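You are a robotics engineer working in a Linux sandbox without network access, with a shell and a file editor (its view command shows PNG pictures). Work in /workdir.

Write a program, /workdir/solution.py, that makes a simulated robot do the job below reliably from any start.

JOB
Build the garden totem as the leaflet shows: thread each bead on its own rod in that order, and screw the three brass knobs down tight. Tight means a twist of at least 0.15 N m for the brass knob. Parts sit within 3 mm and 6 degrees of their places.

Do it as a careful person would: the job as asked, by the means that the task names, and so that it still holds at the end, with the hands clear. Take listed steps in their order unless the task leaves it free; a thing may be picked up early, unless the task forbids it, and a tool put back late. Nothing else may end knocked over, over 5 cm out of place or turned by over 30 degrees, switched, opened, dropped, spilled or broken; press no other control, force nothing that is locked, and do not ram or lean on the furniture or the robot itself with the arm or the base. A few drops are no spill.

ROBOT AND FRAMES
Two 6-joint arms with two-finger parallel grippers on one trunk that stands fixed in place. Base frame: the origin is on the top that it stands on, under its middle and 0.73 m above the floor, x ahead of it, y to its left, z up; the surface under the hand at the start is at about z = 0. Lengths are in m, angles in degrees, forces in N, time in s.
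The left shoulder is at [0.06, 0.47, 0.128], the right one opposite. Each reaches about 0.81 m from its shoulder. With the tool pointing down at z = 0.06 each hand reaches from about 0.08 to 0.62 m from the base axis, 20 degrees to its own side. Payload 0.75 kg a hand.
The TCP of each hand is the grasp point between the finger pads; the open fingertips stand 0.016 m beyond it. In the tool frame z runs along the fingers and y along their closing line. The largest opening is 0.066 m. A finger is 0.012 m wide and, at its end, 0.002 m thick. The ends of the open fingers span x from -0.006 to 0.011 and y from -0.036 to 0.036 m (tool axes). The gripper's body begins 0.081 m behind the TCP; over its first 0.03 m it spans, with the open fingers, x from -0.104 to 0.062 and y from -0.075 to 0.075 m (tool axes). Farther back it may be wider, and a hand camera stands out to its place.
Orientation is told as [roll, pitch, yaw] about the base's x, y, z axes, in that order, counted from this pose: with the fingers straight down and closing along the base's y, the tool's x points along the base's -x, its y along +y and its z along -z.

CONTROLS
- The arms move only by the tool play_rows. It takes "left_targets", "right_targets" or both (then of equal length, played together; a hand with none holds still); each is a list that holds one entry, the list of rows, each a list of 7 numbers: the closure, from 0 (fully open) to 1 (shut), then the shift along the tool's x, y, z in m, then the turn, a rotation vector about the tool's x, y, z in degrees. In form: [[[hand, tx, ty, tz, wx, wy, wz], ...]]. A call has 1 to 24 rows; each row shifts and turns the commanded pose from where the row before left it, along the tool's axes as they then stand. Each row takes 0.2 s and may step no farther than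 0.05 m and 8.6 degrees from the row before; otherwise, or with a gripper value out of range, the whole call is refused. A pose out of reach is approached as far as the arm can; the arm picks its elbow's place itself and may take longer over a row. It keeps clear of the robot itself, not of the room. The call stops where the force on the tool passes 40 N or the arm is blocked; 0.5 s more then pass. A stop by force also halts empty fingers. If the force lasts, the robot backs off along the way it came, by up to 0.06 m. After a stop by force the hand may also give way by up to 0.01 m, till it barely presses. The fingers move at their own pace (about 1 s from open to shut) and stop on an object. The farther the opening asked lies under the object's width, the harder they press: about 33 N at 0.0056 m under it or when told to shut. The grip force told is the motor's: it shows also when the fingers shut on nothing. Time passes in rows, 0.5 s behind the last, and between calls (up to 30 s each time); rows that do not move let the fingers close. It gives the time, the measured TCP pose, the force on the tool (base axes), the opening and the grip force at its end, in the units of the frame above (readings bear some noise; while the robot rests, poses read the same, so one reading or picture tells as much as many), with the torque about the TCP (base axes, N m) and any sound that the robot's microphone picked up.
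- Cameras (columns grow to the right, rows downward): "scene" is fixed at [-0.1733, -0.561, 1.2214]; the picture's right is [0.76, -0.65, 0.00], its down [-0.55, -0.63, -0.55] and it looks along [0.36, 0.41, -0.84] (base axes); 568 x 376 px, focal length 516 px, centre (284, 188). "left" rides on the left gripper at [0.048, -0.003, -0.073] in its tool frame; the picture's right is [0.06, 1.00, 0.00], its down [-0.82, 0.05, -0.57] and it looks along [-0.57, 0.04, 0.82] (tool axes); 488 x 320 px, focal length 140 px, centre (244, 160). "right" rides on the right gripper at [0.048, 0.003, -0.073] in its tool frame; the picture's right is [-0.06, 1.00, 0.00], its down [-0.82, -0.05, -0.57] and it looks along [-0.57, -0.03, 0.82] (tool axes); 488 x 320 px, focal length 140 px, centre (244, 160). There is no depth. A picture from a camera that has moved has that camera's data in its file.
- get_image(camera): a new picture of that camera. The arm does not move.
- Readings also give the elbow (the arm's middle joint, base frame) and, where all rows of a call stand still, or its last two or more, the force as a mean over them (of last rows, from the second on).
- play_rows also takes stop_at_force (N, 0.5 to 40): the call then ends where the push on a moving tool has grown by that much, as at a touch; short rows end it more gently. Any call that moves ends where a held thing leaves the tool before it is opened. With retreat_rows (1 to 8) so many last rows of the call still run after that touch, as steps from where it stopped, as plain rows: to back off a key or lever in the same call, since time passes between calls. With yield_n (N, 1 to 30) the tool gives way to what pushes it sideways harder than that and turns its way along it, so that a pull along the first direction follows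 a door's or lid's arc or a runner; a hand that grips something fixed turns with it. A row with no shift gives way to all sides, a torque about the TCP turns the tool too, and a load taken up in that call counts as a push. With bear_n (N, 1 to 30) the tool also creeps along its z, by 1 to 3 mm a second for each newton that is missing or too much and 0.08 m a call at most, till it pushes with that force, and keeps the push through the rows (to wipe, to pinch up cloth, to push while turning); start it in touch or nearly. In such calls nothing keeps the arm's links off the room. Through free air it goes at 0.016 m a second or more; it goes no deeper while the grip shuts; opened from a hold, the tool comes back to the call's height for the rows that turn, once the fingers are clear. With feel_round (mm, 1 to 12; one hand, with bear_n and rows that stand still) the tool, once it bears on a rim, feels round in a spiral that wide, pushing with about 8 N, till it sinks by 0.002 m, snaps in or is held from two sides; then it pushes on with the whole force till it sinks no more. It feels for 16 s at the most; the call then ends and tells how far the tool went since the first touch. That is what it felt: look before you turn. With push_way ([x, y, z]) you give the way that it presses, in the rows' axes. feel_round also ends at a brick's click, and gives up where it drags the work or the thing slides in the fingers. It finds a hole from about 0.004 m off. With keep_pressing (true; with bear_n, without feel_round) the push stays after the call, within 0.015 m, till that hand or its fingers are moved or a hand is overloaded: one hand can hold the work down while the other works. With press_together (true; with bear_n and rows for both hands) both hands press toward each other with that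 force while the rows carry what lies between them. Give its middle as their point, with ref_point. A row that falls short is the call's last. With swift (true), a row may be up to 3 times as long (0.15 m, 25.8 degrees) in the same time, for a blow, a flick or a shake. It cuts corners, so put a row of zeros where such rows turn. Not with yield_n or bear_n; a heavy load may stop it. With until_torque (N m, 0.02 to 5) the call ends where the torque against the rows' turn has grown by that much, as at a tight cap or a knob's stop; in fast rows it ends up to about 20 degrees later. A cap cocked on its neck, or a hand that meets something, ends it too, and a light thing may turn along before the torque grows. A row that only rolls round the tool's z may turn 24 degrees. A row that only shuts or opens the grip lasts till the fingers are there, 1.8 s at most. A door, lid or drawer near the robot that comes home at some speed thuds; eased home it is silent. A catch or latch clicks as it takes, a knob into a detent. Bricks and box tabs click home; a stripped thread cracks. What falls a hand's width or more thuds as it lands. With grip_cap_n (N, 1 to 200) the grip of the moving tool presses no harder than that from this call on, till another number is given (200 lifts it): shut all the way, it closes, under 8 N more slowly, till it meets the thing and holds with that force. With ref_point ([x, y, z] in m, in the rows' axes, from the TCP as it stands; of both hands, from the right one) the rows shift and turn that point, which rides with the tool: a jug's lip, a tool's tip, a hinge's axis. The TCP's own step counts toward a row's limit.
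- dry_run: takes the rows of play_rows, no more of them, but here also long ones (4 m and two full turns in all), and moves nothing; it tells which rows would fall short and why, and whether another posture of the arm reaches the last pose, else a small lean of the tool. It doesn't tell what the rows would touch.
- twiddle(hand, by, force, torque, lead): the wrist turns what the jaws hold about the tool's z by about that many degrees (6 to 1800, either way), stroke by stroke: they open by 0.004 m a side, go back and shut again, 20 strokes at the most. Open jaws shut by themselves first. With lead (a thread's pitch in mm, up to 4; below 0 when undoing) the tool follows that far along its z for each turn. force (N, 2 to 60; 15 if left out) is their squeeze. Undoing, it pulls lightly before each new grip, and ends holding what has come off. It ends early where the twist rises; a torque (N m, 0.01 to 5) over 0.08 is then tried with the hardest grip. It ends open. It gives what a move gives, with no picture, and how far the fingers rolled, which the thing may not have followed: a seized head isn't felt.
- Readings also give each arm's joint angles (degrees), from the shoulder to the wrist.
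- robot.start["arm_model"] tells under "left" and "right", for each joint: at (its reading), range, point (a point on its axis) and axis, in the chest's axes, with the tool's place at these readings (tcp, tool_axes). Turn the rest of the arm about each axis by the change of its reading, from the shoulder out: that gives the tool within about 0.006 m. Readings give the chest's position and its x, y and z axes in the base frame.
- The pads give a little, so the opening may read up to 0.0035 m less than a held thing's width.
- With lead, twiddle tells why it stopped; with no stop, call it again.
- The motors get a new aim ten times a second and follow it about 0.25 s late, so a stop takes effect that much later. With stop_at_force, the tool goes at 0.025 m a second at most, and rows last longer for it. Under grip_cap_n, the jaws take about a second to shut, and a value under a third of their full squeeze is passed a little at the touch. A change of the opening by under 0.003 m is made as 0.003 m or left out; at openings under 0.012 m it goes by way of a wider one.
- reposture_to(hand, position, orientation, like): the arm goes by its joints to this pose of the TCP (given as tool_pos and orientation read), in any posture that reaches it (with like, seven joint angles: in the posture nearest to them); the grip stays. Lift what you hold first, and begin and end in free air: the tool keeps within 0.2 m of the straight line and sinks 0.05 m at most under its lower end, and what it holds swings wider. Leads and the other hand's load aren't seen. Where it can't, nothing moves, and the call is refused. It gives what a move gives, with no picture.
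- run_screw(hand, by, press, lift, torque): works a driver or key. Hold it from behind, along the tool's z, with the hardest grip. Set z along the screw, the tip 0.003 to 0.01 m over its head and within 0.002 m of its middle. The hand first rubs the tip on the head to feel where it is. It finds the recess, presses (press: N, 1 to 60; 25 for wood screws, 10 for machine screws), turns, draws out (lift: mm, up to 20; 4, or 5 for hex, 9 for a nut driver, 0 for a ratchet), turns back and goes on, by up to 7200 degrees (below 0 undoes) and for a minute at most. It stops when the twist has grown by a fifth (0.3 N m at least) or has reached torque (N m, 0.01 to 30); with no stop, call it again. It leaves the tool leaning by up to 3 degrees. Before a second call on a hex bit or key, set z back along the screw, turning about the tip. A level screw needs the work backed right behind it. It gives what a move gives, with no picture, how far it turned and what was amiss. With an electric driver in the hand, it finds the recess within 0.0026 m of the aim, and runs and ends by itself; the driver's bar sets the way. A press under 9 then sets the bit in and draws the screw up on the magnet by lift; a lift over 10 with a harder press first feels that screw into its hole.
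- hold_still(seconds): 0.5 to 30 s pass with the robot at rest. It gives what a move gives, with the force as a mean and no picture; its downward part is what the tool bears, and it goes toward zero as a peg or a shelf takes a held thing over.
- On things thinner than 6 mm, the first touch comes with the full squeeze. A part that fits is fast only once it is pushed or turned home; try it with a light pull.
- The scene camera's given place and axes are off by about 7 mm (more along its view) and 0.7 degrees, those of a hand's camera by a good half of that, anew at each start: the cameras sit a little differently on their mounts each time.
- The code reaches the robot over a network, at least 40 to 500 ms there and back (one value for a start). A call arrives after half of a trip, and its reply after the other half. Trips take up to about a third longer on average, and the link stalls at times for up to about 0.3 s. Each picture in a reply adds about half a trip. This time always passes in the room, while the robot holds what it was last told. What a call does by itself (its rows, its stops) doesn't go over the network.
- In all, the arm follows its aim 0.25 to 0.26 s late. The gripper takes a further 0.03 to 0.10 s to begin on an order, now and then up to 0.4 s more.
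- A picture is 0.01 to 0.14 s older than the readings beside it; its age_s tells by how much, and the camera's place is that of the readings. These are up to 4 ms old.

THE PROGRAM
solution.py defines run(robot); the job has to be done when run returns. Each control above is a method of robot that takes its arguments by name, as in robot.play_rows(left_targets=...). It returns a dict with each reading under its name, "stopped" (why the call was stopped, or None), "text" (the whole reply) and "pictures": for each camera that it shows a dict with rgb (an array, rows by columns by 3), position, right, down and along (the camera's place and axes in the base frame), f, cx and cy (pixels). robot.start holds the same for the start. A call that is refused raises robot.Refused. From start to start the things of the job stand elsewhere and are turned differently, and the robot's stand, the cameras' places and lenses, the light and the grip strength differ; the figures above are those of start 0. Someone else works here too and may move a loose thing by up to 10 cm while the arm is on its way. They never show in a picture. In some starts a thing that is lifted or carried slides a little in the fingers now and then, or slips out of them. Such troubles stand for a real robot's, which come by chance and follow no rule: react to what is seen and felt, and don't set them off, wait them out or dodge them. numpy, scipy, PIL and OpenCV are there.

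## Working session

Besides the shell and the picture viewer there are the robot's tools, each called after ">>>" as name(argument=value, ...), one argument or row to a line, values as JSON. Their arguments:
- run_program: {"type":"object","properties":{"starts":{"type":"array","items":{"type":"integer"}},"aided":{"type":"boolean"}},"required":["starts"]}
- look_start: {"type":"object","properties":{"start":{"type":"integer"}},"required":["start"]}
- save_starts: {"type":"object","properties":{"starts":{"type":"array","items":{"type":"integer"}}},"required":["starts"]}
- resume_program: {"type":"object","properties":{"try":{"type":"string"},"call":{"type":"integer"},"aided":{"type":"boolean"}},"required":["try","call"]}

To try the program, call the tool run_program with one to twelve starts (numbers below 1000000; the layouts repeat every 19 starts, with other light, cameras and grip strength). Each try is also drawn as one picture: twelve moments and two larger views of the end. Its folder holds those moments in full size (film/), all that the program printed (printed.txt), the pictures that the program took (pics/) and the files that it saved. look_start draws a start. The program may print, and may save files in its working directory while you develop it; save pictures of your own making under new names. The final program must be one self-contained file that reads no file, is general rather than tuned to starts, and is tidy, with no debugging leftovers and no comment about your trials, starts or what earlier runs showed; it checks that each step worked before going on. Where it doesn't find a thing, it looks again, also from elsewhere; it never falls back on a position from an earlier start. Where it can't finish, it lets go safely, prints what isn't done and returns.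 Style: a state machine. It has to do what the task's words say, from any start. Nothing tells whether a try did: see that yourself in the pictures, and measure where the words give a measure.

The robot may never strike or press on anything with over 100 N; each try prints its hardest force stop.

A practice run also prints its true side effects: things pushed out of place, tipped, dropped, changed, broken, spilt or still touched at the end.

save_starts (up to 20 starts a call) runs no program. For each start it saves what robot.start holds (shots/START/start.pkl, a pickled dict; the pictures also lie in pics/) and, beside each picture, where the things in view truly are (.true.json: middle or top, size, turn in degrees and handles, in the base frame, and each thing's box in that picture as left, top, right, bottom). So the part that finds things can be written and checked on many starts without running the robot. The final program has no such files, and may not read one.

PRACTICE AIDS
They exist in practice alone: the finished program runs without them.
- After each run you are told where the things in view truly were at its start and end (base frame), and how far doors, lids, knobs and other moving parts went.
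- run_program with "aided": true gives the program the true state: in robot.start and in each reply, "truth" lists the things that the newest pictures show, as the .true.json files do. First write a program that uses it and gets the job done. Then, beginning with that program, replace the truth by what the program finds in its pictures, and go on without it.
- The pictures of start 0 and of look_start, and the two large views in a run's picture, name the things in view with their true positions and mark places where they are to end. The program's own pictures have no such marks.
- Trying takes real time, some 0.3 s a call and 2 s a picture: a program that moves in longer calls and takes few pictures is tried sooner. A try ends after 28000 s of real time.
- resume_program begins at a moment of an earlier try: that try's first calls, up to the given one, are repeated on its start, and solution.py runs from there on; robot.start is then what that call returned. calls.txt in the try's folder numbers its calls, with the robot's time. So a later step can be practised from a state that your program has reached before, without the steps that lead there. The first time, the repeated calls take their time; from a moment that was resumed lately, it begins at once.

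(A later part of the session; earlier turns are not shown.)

```bash
cd /workdir && for d in runs/01[3-9]* runs/02[0-2]* runs/03[2-5]*; do echo "$d $(wc -l < $d/printed.txt) $(grep -ciE 'twist|torque' $d/printed.txt)"; done; grep -l -i "twiddle" *.py *.txt runs/*/solution.py; grep -h "roll 2\|roll 3[0-9][0-9]" runs/04[67]*/trace.txt | awk '{printf "%s ",$6}'; echo; cat x3.txt | head -50
```

```text
runs/013_start3 19 0
runs/014_start3 0 0
runs/015_start3 10 1
runs/016_start3 34 1
runs/017_start3 38 1
runs/018_start3 5 1
runs/019_start26 29 0
runs/020_start26 7 0
runs/021_start27 24 0
runs/022_start3 93 0
runs/032_start39 6 0
runs/033_start39 13 0
runs/034_start39 11 0
runs/035_start39 14 0
exp5.py
exp9.py
runs/011_start3/solution.py
runs/018_start3/solution.py
0.03 0.05 0.05 0.03 0.04 0.03 -0.07 0.06 0.03 0.04 0.08 0.00 0.06 -0.14 0.04 0.02 0.03 0.01 0.03 0.03 -0.11 0.05 0.04 0.05 0.04 0.06 -0.02 -0.17 0.05 0.04 0.04 0.03 0.00 0.05 -0.11 -0.20 0.06 0.04 0.04 0.03 0.02 0.02 -0.16 
def experiment(self):
    arm = self.arm; arm.grip(HARDEST)
    for dx, dy, method in TRIALS:
        self.aimed = []
        self.plan_delivery()
        _aim(self)
        plan, load, tip = self.plan, arm.load, self.base.tip(self.rod)
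        mouth = load.position - load.shape.half * load.axis
        off = plan.axes @ np.array([dx, dy, 0]) / 1000
        z = lambda: mm(((arm.point(mouth) - tip) @ plan.axes) * [1, 1, -1])
        self.go(self.above_rod())
        arm.move(mouth, tip + off + HOVER * UP, plan.axes, step=0.004)
        arm.centre(mouth, tip + off, 0.0007)
        out = ["%s %s %s" % (dx, dy, method), "load", mm(load.position), "hover", z()]
        if method == "feel":
            arm.move(mouth, tip + off - 0.002 * UP, plan.axes, step=0.003, free=False)
            out += ["down", z()]
            r = arm.note(self.robot.play_rows(**{arm.side + "_targets": [[[1, 0, 0, 0, 0, 0, 0]] * 3]}, bear_n=5, feel_round=4))
            print([l[:200] for l in r["text"].split("\n") if not l.startswith(("left_", "right_", "time", "chest"))]); arm.aim, arm.aim_known = arm.reading, False
        else:
            arm.move(mouth, tip + off - 0.008 * UP, plan.axes, step=0.003, free=False)
            out += ["down", z()]
            if method == "wiggle": arm.wiggle(mouth, 0.005)
        out += ["after", z()]
        start = arm.reading[5]
        arm.roll(280 * DEG, 13 * DEG)
        out += ["turned", z()]
        before = arm.point(mouth)
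        arm.shift(0.012 * UP, step=0.003, free=False)
        rise = (arm.point(mouth) - before)[2]
        out += ["PULL %.1f" % (rise * 1000)]
        if rise < 0.006:
            arm.move(mouth, before, step=0.003, free=False)
            arm.roll(-160 * DEG - arm.reading[5], 13 * DEG)
            arm.shift(0.012 * UP, step=0.003, free=False)
            out += ["undone", z()]
        print(*out)
        if arm.point(mouth)[2] < tip[2] - 0.003 or not self.holds():
            print("stuck", arm.gap); return None
        arm.move(mouth, tip + 0.02 * UP, step=0.004, free=False)
    return None
_aim = Job.aim
Job.aim = experiment
```

```bash
cd /workdir && for r in 015 016 017 018; do echo == $r; cut -c1-230 runs/${r}_start3/printed.txt | head -40; done; echo; cut -c1-200 runs/03[3-5]_start39/printed.txt
```

```text
== 015
start 52.3 [ 0.3124 -0.0605  0.1849] q6 3.0 gap 0.0245 12.4 F [3.9, 6.1, 10.5] T [-0.13, 0.09, 0.01] None []
turn 54.8 [ 0.3149 -0.0677  0.1825] q6 149.0 gap 0.0245 12.3 F [-1.4, -7.3, 5.9] T [-0.18, -0.02, 0.05] None []
turn 64.7 [ 0.313  -0.0645  0.1788] q6 148.0 gap 0.0245 16.6 F [-1.7, -4.7, 0.7] T [0.05, 0.02, 0.05] None []
turn 74.3 [ 0.313  -0.0627  0.1774] q6 149.0 gap 0.0245 13.0 F [1.4, -0.5, 1.9] T [-0.09, 0.14, 0.01] None []
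turn 84.1 [ 0.3124 -0.0633  0.1745] q6 149.0 gap 0.0241 12.3 F [0.5, -1.2, 2.0] T [0.08, -0.04, 0.05] None []
turn 93.7 [ 0.3123 -0.0628  0.172 ] q6 148.0 gap 0.0245 12.0 F [2.0, 0.1, 0.4] T [-0.06, 0.07, 0.03] None []
turn 103.0 [ 0.3126 -0.0637  0.1714] q6 148.0 gap 0.0245 12.6 F [-0.8, -5.1, 0.8] T [0.04, -0.05, 0.04] None []
turn 112.1 [ 0.3126 -0.063   0.17  ] q6 148.0 gap 0.0245 12.6 F [0.0, -2.1, 0.3] T [0.05, 0.03, 0.01] None []
turn 122.4 [ 0.3123 -0.0628  0.1672] q6 149.0 gap 0.0227 12.9 F [1.3, -0.3, 0.3] T [-0.02, 0.03, 0.1] None []
turn 129.9 [ 0.3111 -0.0629  0.1667] q6 -122.0 gap 0.0223 13.9 F [-1.7, -2.1, 0.3] T [0.09, -0.03, -0.12] stopped in row 3 (right hand): the torque grew by the amount asked; the commanded pose is now the measured one ['stopped in 
== 016
start 130.5 [ 0.3126 -0.0629  0.1648] q6 -123.0 gap 0.022 13.4 F [-0.4, 0.5, -0.1] T [-0.01, 0.05, -0.15] stopped in row 3 (right hand): the torque grew by the amount asked; the commanded pose is now the measured one ['stopped in 
grip 131.4 [ 0.3126 -0.0629  0.1648] q6 -123.0 gap 0.022 31.7 F [-1.6, -2.9, 0.1] T [0.09, -0.12, -0.2] None []
turn 132.3 [ 0.3126 -0.0629  0.1648] q6 -123.0 gap 0.022 32.1 F [0.0, -0.7, 0.6] T [0.0, -0.01, 0.15] None []
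[(0.312, 0.017, 0.101, -89.0)]
turn 133.2 [ 0.3126 -0.0629  0.1648] q6 -121.0 gap 0.022 32.4 F [-1.6, -3.0, -1.9] T [0.12, -0.07, 0.25] None []
[(0.312, 0.017, 0.101, -89.0)]
turn 134.1 [ 0.3126 -0.0629  0.1648] q6 -119.0 gap 0.022 32.0 F [1.3, 0.4, 4.6] T [-0.15, 0.11, 0.21] None []
[(0.312, 0.017, 0.101, -89.0)]
turn 135.0 [ 0.3126 -0.063   0.1648] q6 -117.0 gap 0.022 32.8 F [-3.3, -3.4, -0.8] T [0.15, -0.14, 0.23] None []
[(0.312, 0.017, 0.101, -89.0)]
turn 135.9 [ 0.3127 -0.063   0.1646] q6 -115.0 gap 0.022 32.3 F [0.7, 1.8, 6.1] T [-0.15, 0.14, 0.19] None []
[(0.312, 0.017, 0.101, -89.0)]
turn 137.1 [ 0.3128 -0.063   0.1645] q6 -113.0 gap 0.0216 31.9 F [0.1, -0.2, 0.4] T [-0.07, 0.04, 0.22] None []
[(0.312, 0.017, 0.101, -89.0)]
turn 138.0 [ 0.3129 -0.063   0.1644] q6 -111.0 gap 0.0216 31.5 F [1.3, -0.1, 1.1] T [-0.12, 0.03, 0.2] None []
[(0.312, 0.017, 0.101, -89.0)]
turn 138.9 [ 0.313  -0.0631  0.1643] q6 -109.0 gap 0.0216 31.4 F [2.0, 0.7, 0.9] T [-0.15, 0.04, 0.2] None []
[(0.312, 0.017, 0.101, -89.0)]
turn 139.8 [ 0.3132 -0.0634  0.1643] q6 -107.0 gap 0.0216 31.3 F [-1.0, -2.4, 1.1] T [0.06, 0.01, 0.26] None []
[(0.312, 0.017, 0.101, -89.0)]
turn 140.8 [ 0.3132 -0.0634  0.1643] q6 -105.0 gap 0.0212 30.8 F [-0.2, -1.1, -0.6] T [-0.07, 0.02, 0.21] None []
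[(0.312, 0.017, 0.101, -89.0)]
turn 141.7 [ 0.3135 -0.0636  0.1642] q6 -100.0 gap 0.0212 30.8 F [0.0, -0.6, -0.1] T [-0.11, -0.01, 0.26] None []
[(0.312, 0.017, 0.101, -89.0)]
turn 142.6 [ 0.3131 -0.0636  0.1641] q6 -95.0 gap 0.0212 30.4 F [-2.1, -2.3, 0.1] T [0.11, -0.12, 0.25] None []
[(0.312, 0.017, 0.101, -89.0)]
turn 143.6 [ 0.3134 -0.0638  0.1639] q6 -90.0 gap 0.0212 30.2 F [-1.5, -2.9, -0.6] T [0.04, -0.05, 0.28] None []
[(0.312, 0.017, 0.101, -89.0)]
turn 144.5 [ 0.3134 -0.0642  0.1632] q6 -85.0 gap 0.0212 30.4 F [1.3, 1.7, 4.2] T [-0.17, 0.12, 0.28] None []
[(0.312, 0.017, 0.101, -89.0)]
turn 145.4 [ 0.313  -0.0641  0.1633] q6 -80.0 gap 0.0212 30.4 F [-1.4, -4.6, -0.4] T [0.1, -0.05, 0.33] None []
[(0.312, 0.018, 0.101, -90.0)]
turn 146.3 [ 0.3133 -0.0644  0.1632] q6 -75.0 gap 0.0212 30.8 F [-0.6, -2.7, 0.8] T [0.06, 0.0, 0.24] None []
[(0.312, 0.018, 0.101, -90.0)]
== 017
start 130.5 [ 0.3126 -0.0629  0.1648] q6 -123.0 gap 0.022 13.4 F [-0.4, 0.5, -0.1] T [-0.01, 0.05, -0.15] stopped in row 3 (right hand): the torque grew by the amount asked; the commanded pose is now the measured one ['stopped in 
   tline err [ 1.  -1.3 -2.7] [ 0.17 -0.05 -0.44  0.03  0.26  0.16]
grip 138.3 [ 0.3121 -0.0636  0.174 ] q6 -124.0 gap 0.0241 32.8 F [0.3, 1.3, -2.6] T [0.27, -0.12, -0.07] None []
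     [('to', 0.312, 0.017, 0.101, -90.0)] 16
turn 140.4 [ 0.3121 -0.0637  0.174 ] q6 -122.0 gap 0.0241 33.2 F [2.3, 4.7, 0.3] T [0.07, 0.13, 0.23] None []
     [('to', 0.312, 0.017, 0.101, -90.0)] 16
turn 142.4 [ 0.3121 -0.0637  0.174 ] q6 -120.0 gap 0.0241 32.9 F [2.8, 4.5, -0.3] T [0.04, 0.14, 0.23] None []
     [('to', 0.312, 0.017, 0.101, -90.0)] 16
turn 144.5 [ 0.312  -0.0637  0.174 ] q6 -118.0 gap 0.0241 32.6 F [2.9, 3.7, 0.8] T [0.15, 0.0, 0.18] None []
     [('to', 0.312, 0.017, 0.101, -90.0)] 16
turn 146.5 [ 0.312  -0.0637  0.174 ] q6 -115.0 gap 0.0241 32.5 F [0.8, 2.7, -0.9] T [-0.01, -0.06, 0.29] None []
     [('to', 0.312, 0.017, 0.101, -90.0)] 16
turn 148.6 [ 0.3122 -0.0638  0.1741] q6 -110.0 gap 0.0241 33.7 F [1.3, 3.1, -0.1] T [0.01, -0.04, 0.21] None []
     [('to', 0.312, 0.017, 0.101, -90.0)] 16
turn 150.7 [ 0.3125 -0.064   0.1742] q6 -105.0 gap 0.0238 33.4 F [3.6, 3.8, 0.3] T [-0.06, 0.0, 0.25] None []
     [('to', 0.312, 0.017, 0.101, -90.0)] 16
turn 152.7 [ 0.3124 -0.064   0.1743] q6 -95.0 gap 0.0238 33.1 F [-1.2, -1.1, -2.3] T [0.24, -0.12, 0.23] None []
     [('to', 0.312, 0.017, 0.101, -90.0)] 16
turn 154.7 [ 0.3125 -0.0641  0.1743] q6 -85.0 gap 0.0238 32.9 F [-1.4, -1.2, -0.6] T [0.13, -0.14, 0.25] None []
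     [('to', 0.312, 0.017, 0.101, -90.0)] 16
turn 156.7 [ 0.314  -0.0676  0.1743] q6 -64.0 gap 0.023 33.0 F [0.1, -3.4, 0.4] T [-0.05, -0.07, 0.15] None []
     [('to', 0.312, 0.018, 0.101, -90.0)] 16
turn 158.8 [ 0.3147 -0.068   0.1744] q6 -44.0 gap 0.0209 33.0 F [-0.2, -2.9, 0.1] T [-0.1, -0.02, 0.15] None []
     [('to', 0.314, 0.022, 0.101, -90.0)] 16
turn 160.8 [ 0.3154 -0.0688  0.1743] q6 -48.0 gap 0.0202 33.4 F [1.4, -3.0, 0.5] T [-0.11, 0.03, 0.01] None []
     [('to', 0.313, 0.022, 0.101, -90.0)] 16
turn 162.9 [ 0.317 -0.071  0.175] q6 -53.0 gap 0.0108 32.7 F [0.1, -4.8, 0.2] T [-0.08, -0.01, -0.02] None []
     [('to', 0.312, 0.025, 0.101, -91.0)] 16
turn 164.8 [ 0.319  -0.0713  0.1759] q6 -58.0 gap 0.0 23.2 F [-0.9, -0.5, 0.4] T [0.06, -0.11, -0.01] stopped in row 3 (right hand): the held thing left the tool; the commanded pose is now the measured one ['stopped in row 3 (righ
     [('to', 0.312, 0.026, 0.101, -92.0)] 16
turn 166.8 [ 0.3187 -0.0719  0.1763] q6 -68.0 gap 0.0 24.0 F [-3.5, -4.7, -2.4] T [0.06, -0.06, -0.02] None []
     [('to', 0.312, 0.026, 0.101, -92.0)] 16
turn 168.8 [ 0.3213 -0.0717  0.1764] q6 -88.0 gap 0.0 23.5 F [1.3, 0.2, -0.3] T [0.1, -0.03, -0.05] None []
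     [('to', 0.312, 0.026, 0.101, -92.0)] 16
turn 170.8 [ 0.3221 -0.0725  0.1766] q6 -108.0 gap 0.0 23.5 F [1.2, -1.0, -0.1] T [0.08, -0.04, -0.02] None []
     [('to', 0.312, 0.026, 0.101, -92.0)] 16
turn 172.9 [ 0.3215 -0.0718  0.1765] q6 -128.0 gap 0.0 23.5 F [0.9, -0.4, 0.4] T [0.02, -0.05, -0.03] None []
     [('to', 0.312, 0.026, 0.101, -92.0)] 16
== 018
start 130.5 [ 0.3126 -0.0629  0.1648] q6 -123.0 gap 0.022 13.4 F [-0.4, 0.5, -0.1] T [-0.01, 0.05, -0.15] stopped in row 3 (right hand): the torque grew by the amount asked; the commanded pose is now the measured one ['stopped in 
   tline err [ 1.1 -0.2 -3.3] [ 0.1  -0.16 -0.36  0.06  0.44  0.08]
(-123.8, -0.2, 0.0241) (-125.0, -0.21, 0.0241) (-125.8, -0.17, 0.0241) (-126.9, -0.21, 0.0241) (-129.7, -0.16, 0.0241) (-133.1, -0.15, 0.0238) (-136.1, -0.17, 0.0238) (-139.4, -0.08, 0.0238) (-142.2, -0.08, 0.0238) (-140.3, 0.08, 
(-107.1, -0.1, 0.0238) (-107.6, -0.19, 0.0238) (-108.7, -0.21, 0.0238) (-109.9, -0.21, 0.0238) (-112.6, -0.19, 0.0238) (-115.9, -0.19, 0.0238) (-118.6, -0.14, 0.0238) (-122.1, -0.14, 0.0238) (-124.9, -0.14, 0.0238) (-128.0, -0.1, 
tw 250.5 [ 0.3121 -0.0765  0.1687] q6 3.0 gap 0.0 25.9 F [1.3, -0.5, 3.4] T [-0.04, 0.02, -0.03] the grip shut on nothing ['fingers rolled: 126.0', 'strokes: 2', 'stopped: the grip shut on nothing']

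t1005 p104 Traceback (most recent call last):
  File "solution.py", line 2100, in run
    job.run()
    ~~~~~~~^^
  File "solution.py", line 1602, in run
    state = state()
  File "solution.py", line 2089, in g
    return f(self)
  File "solution.py", line 2134, in experiment
    t = [t for t in CUR["truth"] if abs(t["centre"][0] - 0.357) < 0.015 and t["centre"][2] > 0.135]
                    ~~~^^^^^^^^^
TypeError: 'NoneType' object is not iterable

t1014 p103 2.5 0 wiggle load [-1.1 0.  7. ] hover [2.1 0.2 1.9] down [ 2.  0.2 -1.9] after [ 2.5 0.8 -0.3] turned [3.4 2.1 0.9] PULL 11.0
t1054 p104 -2.5 0 wiggle load [-1.1 0.  7.1] hover [-3.  0.1 3. ] down [-3.1 -0.1 -0.9] after [-2.6 2.1 -0.8] turned [-1.3 2.9 0.7] PULL 9.5
t1098 p105 0 2.5 wiggle load [-0.7 0.  6.6] hover [-0.4 3.4 4.1] down [-0.4 3.2 -0.7] after [-0.5 3.2 -0.5] turned [-0.6 4.4 0.4] PULL 10.5
t1141 p106 0 -2.5 wiggle load [-0.8 -0.1 6.8] hover [-0.1 -2.5 3.1] down [-0.1 -1.9 -2.1] after [-0.8 -2.3 1.3] turned [-0.5 -1.8 1.3] PULL 8.2
t1174 p107 3 0 none load [-0.7 -0.  6.5] hover [2.4 0.1 1.2] down [ 2. -0.1 -1.4] after [ 2. -0.1 -1.4] turned [ 2.4 1.3 -0.8] PULL 9.7
t1211 p108 0 3 none load [-0.8 0.  6.7] hover [-0.1 2.3 3.1] down [-0.2 2.6 -1.6] after [-0.2 2.6 -1.6] turned [1. 5.5 1.3] PULL 9.2
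t1254 p109 3.5 0 wiggle load [-0.8 -0.  6.7] hover [ 4.4 -0.2 -4.5] down [ 3.2 0.2 -5.4] after [ 2.  0.8 -3.8] turned [2.4 2.2 0.3] PULL 6.3
t1287 p110     ! 1286.8 [] stopped in row 3 (left hand): it sank and bears again, or is held from two sides; the commanded pose is now th
t1294 p110 3 0 feel load [-4.4 0.2 8.9] hover [ 2.9 -0.1 3.9] down [ 3.9 0.5 -6.5] after [ 4.4  0.2 -14.2] turned [ 10.3  4. -13.7] PULL 20.3
t1352 p111 0 3 feel load [-0.4 -0.2 -4.8] hover [-0.5 3.8 3.5] down [ 1.  2.6 -0.8] after [ 4.4 4.7 -2.1] turned [ 5. 13.9 -1.3] PULL 14.9
t1354 p111 END t1354 c544 p111 cpu5 set() [5, 6, 5] grip 16.8
t1024 p103     ! 1023.6 [] stopped in row 3 (left hand): it sank and bears again, or is held from two sides; the commanded pose is now th
t1024 p103 ["left joints allow a turn about the tool's z of: [300.0, -40.0]", 'the left tool went since the first touch: [0.0023, 0.0039, -0.005]', 'stopped in row 3 (left hand): it sank and bears aga
t1042 p103 3 0 feel load [-1.2 -0.1 7.2] hover [ 4.6 -1.1 2.4] down [ 2.5 1. -0.1] after [-1. -0.2 -6. ] turned [-2.1 -0.2 -7. ] PULL 4.7 undone [ 2.2 -5.5 21.9]
t1072 p104     ! 1071.8 [] stopped in row 3 (left hand): it sank and bears again, or is held from two sides; the commanded pose is now th
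t1072 p104 ["left joints allow a turn about the tool's z of: [300.0, -40.0]", 'the left tool went since the first touch: [0.0018, -0.0012, -0.006]', 'stopped in row 3 (left hand): it sank and bears ag
t1080 p104 0 3 feel load [-1.3 0.1 6. ] hover [-0.2 3.  4.2] down [ 0.8 4.1 -0.1] after [ 1.5 1.7 -7.5] turned [ 4.4 4.5 -4.6] PULL 22.1
t1117 p105     ! 1117.0 [] stopped in row 3 (left hand): it sank and bears again, or is held from two sides; the commanded pose is now th
t1117 p105 ["left joints allow a turn about the tool's z of: [300.0, -40.0]", 'the left tool went since the first touch: [-0.0003, 0.0015, -0.0024]', 'stopped in row 3 (left hand): it sank and bears a
t1125 p105 0 0 feel load [-1.6 -0.1 1.2] hover [-0.2 -0.  4.9] down [ 0.2 0.6 -1.2] after [-1.3 1.1 -5. ] turned [-0.9 0.9 -5.7] PULL 6.1
t1160 p106     ! 1160.5 [] stopped in row 3 (left hand): it sank and bears again, or is held from two sides; the commanded pose is now th
t1160 p106 ["left joints allow a turn about the tool's z of: [300.0, -40.0]", 'the left tool went since the first touch: [0.0019, -0.003, -0.0066]', 'stopped in row 3 (left hand): it sank and bears ag
t1168 p106 -3 0 feel load [-2.1 0.1 5.4] hover [-2.4 0.2 4.2] down [-2.5 0.8 -1.4] after [ 1.2 -2.8 -44.7] turned [ 10.6  6. -44.1] PULL 16.3
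t1168 p106 stuck 0.0238
t1168 p106 END t1168 c478 p106 cpu3 set() [5, 6, 5] grip 32.2
```

```bash
cd /workdir && wc -l src/*.py && cat src/p6_job.py
```

```text
   110 src/dev.py
   167 src/p1_geometry.py
   473 src/p2_vision.py
   362 src/p3_scene.py
   194 src/p4_arm.py
   373 src/p5_plan.py
   515 src/p6_job.py
  2194 total


# ---------------------------------------------------------------------------------------------
# The job
# ---------------------------------------------------------------------------------------------

ATTEMPTS = 16                                 # at one place on a rod, before that rod is left
SLACKS = (0.0, 0.002, 0.004)
THREADED = 0.007                              # a bead that has sunk this far is on the rod
PROBES = 20                                   # places round a rod's tip at which a knob is tried
KNOB_GRIP = np.array([0, 0, 0.009])           # a seated knob's middle in the hand that turns it
KNOB_OPENING = 0.034
STROKES = 16                                  # twice what a knob's thread takes
SEATING_TWIST, TIGHT_TWIST = 0.1, 0.165       # in N m beyond the wrist's own friction


def spoke(count):
    """One of a run of level directions that spread evenly all round."""
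    return turn(2, count * 137.5 * DEG)[:, 0]


def fit_load(view):
    """The held part as a view shows it, placed in the tool's axes; None if it does not show.

    It keeps the tilt that it was thought to have, unless another one fits clearly better.
    """
    load = view.load

    def fit(tilt, freedom):
        axis = view.tool_axes @ turn(1, tilt * DEG) @ load.axis
        part = Part(load.kind, view.from_tool(load.position), axis, [0.004, 0.0005, 0.004, 0, 0, 0])
        part.held, part.frame = True, view.tool_axes
        adjust([part], [view], (12, 6))
        part.spread[3:] = freedom / 3, freedom, freedom / 3
        adjust([part], [view], (5, 3, 2))
        return merit(part, [view]), part

    kept, part = fit(0, 0.0)
    tilts = range(0, 180 if load.shape.symmetric else 360, 30)
    best, other = max((fit(tilt, 15 * DEG) for tilt in tilts), key=lambda trial: trial[0])
    if best > 1.2 * kept + 0.003 and angle_between(other.axis, part.axis) > 5 * DEG:
        part = other
    axis = part.axis @ view.tool_axes
    axis = -axis if load.shape.symmetric and axis[2] > 0 else axis
    position = (part.position - view.tool_position) @ view.tool_axes
    return Part(load.kind, position, axis) if agreement(part, [view]) > SEEN / 2 else None


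class Job:
    """The state machine. Each state does one step, checks it and returns the next state."""

    def __init__(self, robot):
        self.robot = robot
        self.arms = {side: Arm(robot, side) for side in SIDES}
        self.arm = self.arms["left"]          # the arm at work; the other one is parked
        self.scene = self.rod = self.part = self.plan = None
        self.attempts, self.tight = Counter(), set()
        self.unproved = set()                 # rods whose topmost part has yet to be seen on them
        self.shunned, self.blind = [], []     # grasps and views that failed for the present part
        self.tours = self.pulls = self.tries = self.strokes = 0
        self.rise, self.seated = 0.0, False   # how high the knob at work is, and if it has stopped
        self.contacts = []                    # where its mouth was when it came down on the rod
        self.idle_twists = {side: [0.03] for side in SIDES}

    def run(self):
        state = self.survey
        while state:
            try:
                state = state()
            except (Interrupted, self.robot.Refused) as reason:
                print(f"{state.__name__}: {reason}")
                after = {self.recover: self.choose, self.finish: self.report}
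                state = after.get(state, self.recover)

    # ---- helpers ----------------------------------------------------------------------------

    @property
    def base(self):
        return self.scene.base

    @property
    def planner(self):
        return Planner(self.scene, self.arms)

    def best_plan(self, task):
        """The plan for a task that gives up the least room."""
        plans = (task(Planner(self.scene, self.arms, slack)) for slack in SLACKS)
        return next(filter(None, plans), Plan(np.inf))

    def wanted(self, rod):
        return (*LEAFLET[rod], KNOB, KNOB)[len(self.base.stacks[rod])]

    def turn_of(self, rod):
        """Rods are served layer by layer, with the knobs last; one that keeps failing waits."""
        layer = len(self.base.stacks[rod]) + max(self.attempts[rod] - ATTEMPTS // 2, 0) / 2
        return rod not in self.unproved, self.wanted(rod) == KNOB, layer

    def go(self, joints):
        self.arm.travel(self.planner.route(self.arm, joints))

    def use(self, side):
        if side != self.arm.side:
            self.go(station(self.arm.side, *PARKED))
            self.arm = self.arms[side]

    def look_at(self, points, near=None, **wishes):
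        near = self.arm.joints if near is None else near
        self.go(self.planner.viewpoint(self.arm, np.array(points), near, **wishes))
        return self.arm.look()

    def nearest_side(self, point):
        return min(SIDES, key=lambda side: np.linalg.norm(point - SHOULDERS[side]))

    def holds(self):
        load = self.arm.load
        return load and abs(self.arm.gap - 2 * load.shape.extent(load.axis[1])) < 0.006

    def check_load(self, view):
        load = self.holds() and fit_load(view)
        if not load:
            raise Interrupted("the part is not in the hand as it should be")
        self.arm.load = load

    def plan_delivery(self):
        """Plan to put the held part on its rod, or on the board if that keeps going wrong."""
        arm, attempts = self.arm, self.attempts[self.rod]
        task = Planner.relay if attempts >= ATTEMPTS or self.tries >= 3 else Planner.delivery
        self.plan = self.best_plan(lambda planner: task(planner, arm.side, arm.load, self.rod))
        if not self.plan:
            raise Interrupted("there is no place for the part")

    def stations(self):
        """Joint angles for views of the whole table, from a little elsewhere in each new tour."""
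        change = np.r_[0.03 * spoke(self.tours)[:2], 0.01, 15 * np.sin(self.tours), 0]
        return [station(self.arm.side, *pose + change * (self.tours > 0)) for pose in TOUR]

    def place(self, kind):
        self.base.stacks[self.rod].append(kind)
        self.unproved.add(self.rod)

    # ---- finding ----------------------------------------------------------------------------

    def survey(self):
        """Park both arms; then each takes its pictures of the table and is parked again."""
        views = []
        for side, arm in self.arms.items():
            position, axes = arm.pose
            raised = (position + 0.15 * (SHOULDERS[side] - position)) * [1, 1, 0] + 0.27 * UP
            arm.travel([inverse(side, raised, axes, LEAST_BEND), station(side, *PARKED)])
        for side, self.arm in self.arms.items():
            for joints in self.stations():
                self.arm.travel([joints])
                views.append(self.arm.look())
            self.arm.travel([station(side, *PARKED)])
        scene = Scene(views, self.base.stacks if self.scene else [[] for _ in RODS])
        if agreement(scene.base, views, scene.bodies()) < SEEN / 2:
            raise Interrupted("the base does not show")
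        self.scene = scene
        return self.choose

    def choose(self):
        """Take on the next open place of the totem."""
        if not self.scene:
            self.tours += 1
            return self.survey if self.tours < 3 else self.report
        if self.arm.load:
            self.attempts[self.rod] += 1
            return self.inspect if self.attempts[self.rod] < ATTEMPTS + 4 else self.finish
        rods = [rod for rod in RODS if rod not in self.tight and self.attempts[rod] < ATTEMPTS]
        if not rods:
            return self.finish
        margin = 0.003 if any(self.base.stacks) else 0.012
        if self.pulls < 4 and not self.planner.reaches(self.base, margin):
            return self.shift_base
        self.rod = min(rods, key=self.turn_of)
        self.attempts[self.rod] += 1
        if self.rod in self.unproved:
            return self.verify
        parts = [part for part in self.scene.loose if part.kind == self.wanted(self.rod)]
        if not parts:
            return self.search
        if len(parts) > 1:
            parts.sort(key=lambda part: self.planner.grasp(part, self.rod, self.shunned).cost)
        self.part = parts[0]
        plain = self.part.kind != KNOB and self.part.tilt < 2 * DEG and self.attempts[self.rod] == 1
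        return self.approach if plain else self.examine

    def search(self):
        """Look all over the table for the base and for the part that is wanted."""
        views, kind = [], self.wanted(self.rod)
        self.tours += 1
        for side in sorted(SIDES, key=lambda side: side != self.arm.side):
            self.use(side)
            for joints in self.stations():
                room = self.planner.room(side, joints[None], self.arm.gap, self.arm.load).min()
                if room > 0.01 and np.isfinite(self.planner.strain(side, joints)):
                    self.go(joints)
                    views.append(self.arm.look())
            if not self.scene.follow_base(views):
                self.scene.find_base(views, self.base.stacks)
            self.scene.review(views, thorough=True)
            if self.arm.load or self.unproved or kind in (part.kind for part in self.scene.loose):
                return self.choose
        self.place(kind)
        return self.verify

    def examine(self):
        """Look at the part closely from two sides, to learn how it lies."""
        self.use(self.nearest_side(self.part.position))
        self.arm.open(WIDEST)
        views = []
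        for _ in range(2):
            views.append(self.look_at([self.part.position], taken=views, steep=0.3))
        if not self.scene.recognise(self.part, views):
            self.scene.review(views, thorough=True)
            return self.choose
        self.scene.review(views)
        return self.approach if self.part in self.scene.loose else self.choose

    def shift_base(self):
        """Lift one end of the base a little, and take it to where each knob can be screwed on."""
        self.pulls += 1
        plan, rod, pull = self.planner.pull()
        self.use(plan.side)
        arm, before = self.arm, self.base.top(rod)
        self.go(plan.joints(plan.point + plan.way_out))
        arm.open(plan.gap)
        if not self.scene.follow_base([arm.look()]):
            return self.search
        point = plan.point + self.base.top(rod) - before
        arm.move(plan.load.position, point, plan.axes, step=0.008, free=False)
        arm.grip(HARDEST)
        lead = 0.012 * UP                     # the soft arm has to aim beyond where it is to be
        for share in (0, 0, 0, 0.3, 0.6, 1, 1):
            goal = point + share * pull + 0.005 * UP
            arm.move(plan.load.position, goal + lead, plan.axes, step=0.004, free=False)
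            lead = np.clip(lead + goal - arm.point(plan.load.position), -0.03, 0.03)
        pull = (arm.point(plan.load.position) - point) * [1, 1, 0]
        arm.move(plan.load.position, point + pull, plan.axes, step=0.002, free=False)
        self.scene.base = self.base.dragged(rod, pull)
        arm.open(plan.gap)
        arm.shift(plan.way_out, free=False)
        self.go(station(arm.side, *PARKED))
        return self.survey

    # ---- taking -----------------------------------------------------------------------------

    def approach(self):
        """Go close to the part, and see that it and its neighbours still are where they were."""
        plan = self.best_plan(lambda planner: planner.grasp(self.part, self.rod, self.shunned))
        if not plan:
            raise Interrupted("there is no way to grasp the part")
        self.use(plan.side)
        self.go(plan.joints(plan.point + plan.way_out))
        self.arm.open(plan.gap)
        view = self.arm.look()
        found = self.scene.follow_part(self.part, [view])
        if self.scene.review([view]) or not found:
            return self.choose
        if np.linalg.norm(self.part.position - plan.point) > 0.007:
            return self.choose
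        self.plan, plan.point = plan, self.part.position
        return self.grasp

    def grasp(self):
        arm, plan, part = self.arm, self.plan, self.part
        self.shunned.append(plan)
        self.tries, self.blind = 0, []
        arm.move(plan.load.position, plan.point, plan.axes, step=0.008, free=False)
        arm.centre(plan.load.position, plan.point, 0.0007 if part.kind == KNOB else 0.0015)
        arm.grip(GENTLE)
        position, axes = arm.pose
        arm.load = Part(part.kind, (part.position - position) @ axes * [1, 0, 1],
                        part.axis @ axes * np.sign(part.axis @ axes @ plan.load.axis))
        if self.holds():
            self.scene.loose.remove(part)
        else:
            arm.open(plan.gap)
        arm.shift(plan.way_out, free=False)
        return self.inspect if arm.load else self.choose

    def inspect(self):
        """See how the part lies in the hand, and whether it can go on its rod like that."""
        self.check_load(self.arm.look())
        self.plan_delivery()
        return self.aim if self.plan.on_rod else self.put_down

    def put_down(self):
        """Stand the part on a free place, from which it can be taken in a better way."""
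        arm, plan = self.arm, self.plan
        self.go(plan.joints(plan.point + plan.way_out))
        view = arm.look()
        if self.scene.review([view]):
            return self.choose
        self.check_load(view)
        arm.move(arm.load.position, plan.point, plan.axes, step=0.006, free=False)
        self.scene.loose.append(Part(arm.load.kind, plan.point, plan.axes @ arm.load.axis))
        arm.open(plan.gap)
        arm.shift(plan.way_out, free=False)
        return self.choose

    # ---- threading --------------------------------------------------------------------------

    def above_rod(self):
        return self.plan.joints(self.base.tip(self.rod) + (0.016 + self.arm.load.shape.half) * UP)

    def aim(self):
        """From above the rod, see in one picture where its tip and the held part are."""
        tip, top = self.base.tip(self.rod), self.base.top(self.rod)
        view = self.look_at([tip, (tip + top) / 2, top, *self.base.world(Base.POINTS[::16])],
                            self.above_rod(), taken=self.blind, steep=2.5)
        self.check_load(view)
        if not (self.scene.follow_base([view]) and self.scene.follow_rod(self.rod, view)):
            self.blind.append(view)
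            return self.search if len(self.blind) > 1 else self.choose
        if np.linalg.norm(self.base.tip(self.rod) - tip) > 0.01:
            return self.choose
        self.plan_delivery()
        return self.thread if self.plan.on_rod else self.put_down

    def lower(self, point):
        """Bring the held part's hole down on a point with a light push; tells how far it sinks."""
        arm, mouth = self.arm, self.arm.load.mouth
        arm.move(mouth, point + HOVER * UP, self.plan.axes, step=0.004)
        arm.centre(mouth, point, 0.0007)
        arm.move(mouth, point - 0.012 * UP, step=0.003, free=False)
        return point[2] - arm.point(mouth)[2]

    def thread(self):
        """Lower the part on to the rod's tip; with a bead that does not sink, feel for the tip."""
        arm, load, tip = self.arm, self.arm.load, self.base.tip(self.rod)
        self.tries += 1
        self.go(self.above_rod())
        if load.kind == KNOB:
            arm.grip(HARDEST)
            self.lower(tip + 0.002 * UP)
            self.contacts = [arm.point(load.mouth)]
            return self.catch_thread
        if self.lower(tip + 0.0025 * (self.tries > 1) * spoke(self.attempts[self.rod])) < THREADED:
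            arm.feel_down()
        if tip[2] - arm.point(load.mouth)[2] < THREADED:
            raise Interrupted("the bead does not go on the rod")
        self.place(load.kind)
        return self.release

    def release(self):
        """Take the bead down the rod as far as the hand can go, and let it slide home."""
        arm, plan, load = self.arm, self.plan, self.arm.load
        arm.move(load.position, plan.point, plan.axes, step=0.008, free=False)
        arm.open(plan.gap)
        clear = self.base.tip(self.rod) + (0.012 + load.shape.half) * UP
        arm.move(load.position, clear, free=False)
        return self.verify

    def verify(self):
        """See that the rod bears the part that was put on it last."""
        knob, views = KNOB in self.base.stacks[self.rod], []
        self.use(knob and self.planner.screwing_side(self.rod) or self.arm.side)
        while len(views) < 3:
            seat = self.base.threaded(self.rod)[-1]
            points = seat.world(circle(seat.shape.radius, 0, 6))
            views.append(self.look_at([seat.position, *points], taken=views, steep=0.0))
            if not self.scene.follow_base(views[-1:]):
                continue
            part = self.scene.topmost(self.rod, views[-1], knob * TRAVEL / 2)
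            rise = part and part.position[2] - self.base.threaded(self.rod)[-1].position[2]
            if part and knob:
                self.arm.open(KNOB_OPENING)
                self.go(inverse(self.arm.side, part.position + 0.025 * UP, self.screwing_axes(),
                                LEAST_BEND))
                self.strokes, self.rise, self.seated = 0, np.clip(rise, 0, TRAVEL), False
                return self.regrip
            if part and abs(rise) < 0.006:
                self.unproved.remove(self.rod)
                self.attempts[self.rod], self.shunned = 0, []
                return self.choose
        if not self.scene.follow_base(views):
            return self.search
        self.base.stacks[self.rod].pop()
        self.unproved.remove(self.rod)
        self.scene.review(views, thorough=True)
        return self.choose

    # ---- screwing ---------------------------------------------------------------------------

    def screwing_axes(self):
        return self.planner.screwing(self.arm.side, self.base.tip(self.rod)).axes

    def roll_limit(self):
        return min(150 * DEG, WRIST_RANGE - 4 * DEG - self.arm.reading[4])

    def catch_thread(self):
        """Turn the knob on to the thread, and try it with a light pull before letting it go."""
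        arm = self.arm
        stroke = self.roll_limit() - arm.reading[5]
        arm.roll(stroke, 13 * DEG)
        before = arm.pose[0]
        arm.shift(0.012 * UP, step=0.003, free=False)
        if arm.pose[0][2] > before[2] + 0.003 and self.holds():
            view = arm.look()
            if self.scene.gap_below(fit_load(view) or arm.load, self.rod, view) > THREAD:
                arm.roll(-stroke)
                return self.probe
            arm.shift(before - arm.pose[0], step=0.003, free=False)
        self.place(KNOB)
        self.strokes, self.rise, self.seated = 0, TRAVEL - PITCH * stroke / (2 * np.pi), False
        arm.open(KNOB_OPENING)
        return self.regrip

    def probe(self):
        """Set a knob that missed the tip down here and there, round where it has sunk most."""
        while len(self.contacts) < PROBES:
            heights = np.array(self.contacts)[:, 2]
            best = heights.argmin() if np.ptp(heights) > 0.0012 else 0
            radius = 0.0012 * np.sqrt(len(heights) - best)
            middle = np.r_[self.contacts[best][:2], heights.max()]
            sunk = self.lower(middle + radius * spoke(len(heights) + self.tries))
            self.contacts.append(self.arm.point(self.arm.load.mouth))
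            if sunk > 0.0022:
                return self.catch_thread
        raise Interrupted("the knob does not go on the rod")

    def screw(self):
        """Turn the knob by one stroke of the wrist, or till it meets its seat."""
        arm, start = self.arm, self.arm.reading[5]
        stopped = arm.roll(self.roll_limit() - start, 13 * DEG, until_torque=SEATING_TWIST)
        self.idle_twists[arm.side] += [] if stopped else [arm.twist]
        self.rise = max(self.rise - PITCH * (arm.reading[5] - start) / (2 * np.pi), 0.0)
        self.seated = stopped and self.rise < TRAVEL / 2
        arm.open(KNOB_OPENING)
        return self.regrip

    def regrip(self):
        """Turn the open hand back, see where the knob has got to, and take it again."""
        arm = self.arm
        self.strokes += 1
        if self.strokes > STROKES:
            raise Interrupted("the knob does not get tight")
        start = -self.roll_limit() + (self.strokes % 4 * 55 * DEG if self.seated else 0)
        arm.roll(start - arm.reading[5])
        knob = self.scene.topmost(self.rod, arm.look(), self.rise, 0.0002)
        if not knob:
            raise Interrupted("the knob does not show on its rod")
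        astray = (knob.position - self.base.tip(self.rod)) * [1, 1, 0]
        self.base.position = self.base.position + astray
        seat, axes = self.base.threaded(self.rod)[-1].position, arm.pose[1]
        axes = swing(axes[:, 2], self.screwing_axes()[:, 2]) @ axes
        for _ in range(3):
            miss = seat - arm.point(KNOB_GRIP)
            if np.linalg.norm(miss) < 0.0028:
                break
            if miss[2] > -0.005:
                arm.shift((0.008 + miss[2]) * UP, step=0.003)
            arm.move(KNOB_GRIP, seat, axes, step=0.003)
        arm.centre(KNOB_GRIP, seat, 0.0007)
        arm.grip(HARDEST)
        if abs(arm.gap + 0.001 - 2 * knob.shape.radius) > 0.0015:
            raise Interrupted("the knob is not in the hand as it should be")
        return self.tighten if self.seated else self.screw

    def tighten(self):
        """Twist the seated knob till the fingers creep on it, and measure the twist it bears."""
        arm, twists = self.arm, []
        for _ in range(7):
            arm.roll(3 * DEG)
            twists.append(arm.twist - np.median(self.idle_twists[arm.side]))
        arm.open(KNOB_OPENING)
        twist = np.convolve(twists, np.ones(3) / 3, "valid").max()
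        if twist < TIGHT_TWIST:
            self.seated = twist > SEATING_TWIST / 2
            return self.regrip
        self.tight.add(self.rod)
        self.unproved.remove(self.rod)
        self.shunned = []
        arm.shift(0.025 * UP)
        return self.choose

    # ---- ending -----------------------------------------------------------------------------

    def recover(self):
        """After a move has gone wrong, get clear and take stock."""
        arm, position = self.arm, self.arm.pose[0]
        if self.rod in self.unproved or not self.holds():
            arm.open(min(arm.gap + 0.009, WIDEST))
        clear = 0.09
        if self.scene and self.base.inside(position) > 0:
            clear = 0.035 + min(map(self.base.tip, RODS),
                                key=lambda tip: np.linalg.norm((tip - position)[:2]))[2]
        arm.shift(max(clear - position[2], 0.005) * UP, free=False)
        return self.choose

    def finish(self):
        """Park the arm; a part that it still holds is set on the table below that place first."""
        arm = self.arm
        self.go(station(arm.side, *PARKED))
        if arm.load:
            down = (arm.pose[0][2] - 0.024) * UP
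            arm.shift(-down, free=False)
            arm.open(WIDEST)
            arm.shift(down)
        return self.report

    def report(self):
        for rod in sorted(set(RODS) - self.tight):
            if not self.scene:
                lack = "was not found"
            elif KNOB in self.base.stacks[rod]:
                lack = "has a knob that is not known to be tight"
            else:
                lack = f"lacks all from the {self.wanted(rod)} on"
            print(f"Not done: rod {rod + 1} from the left {lack}.")


def run(robot):
    Job(robot).run()
```

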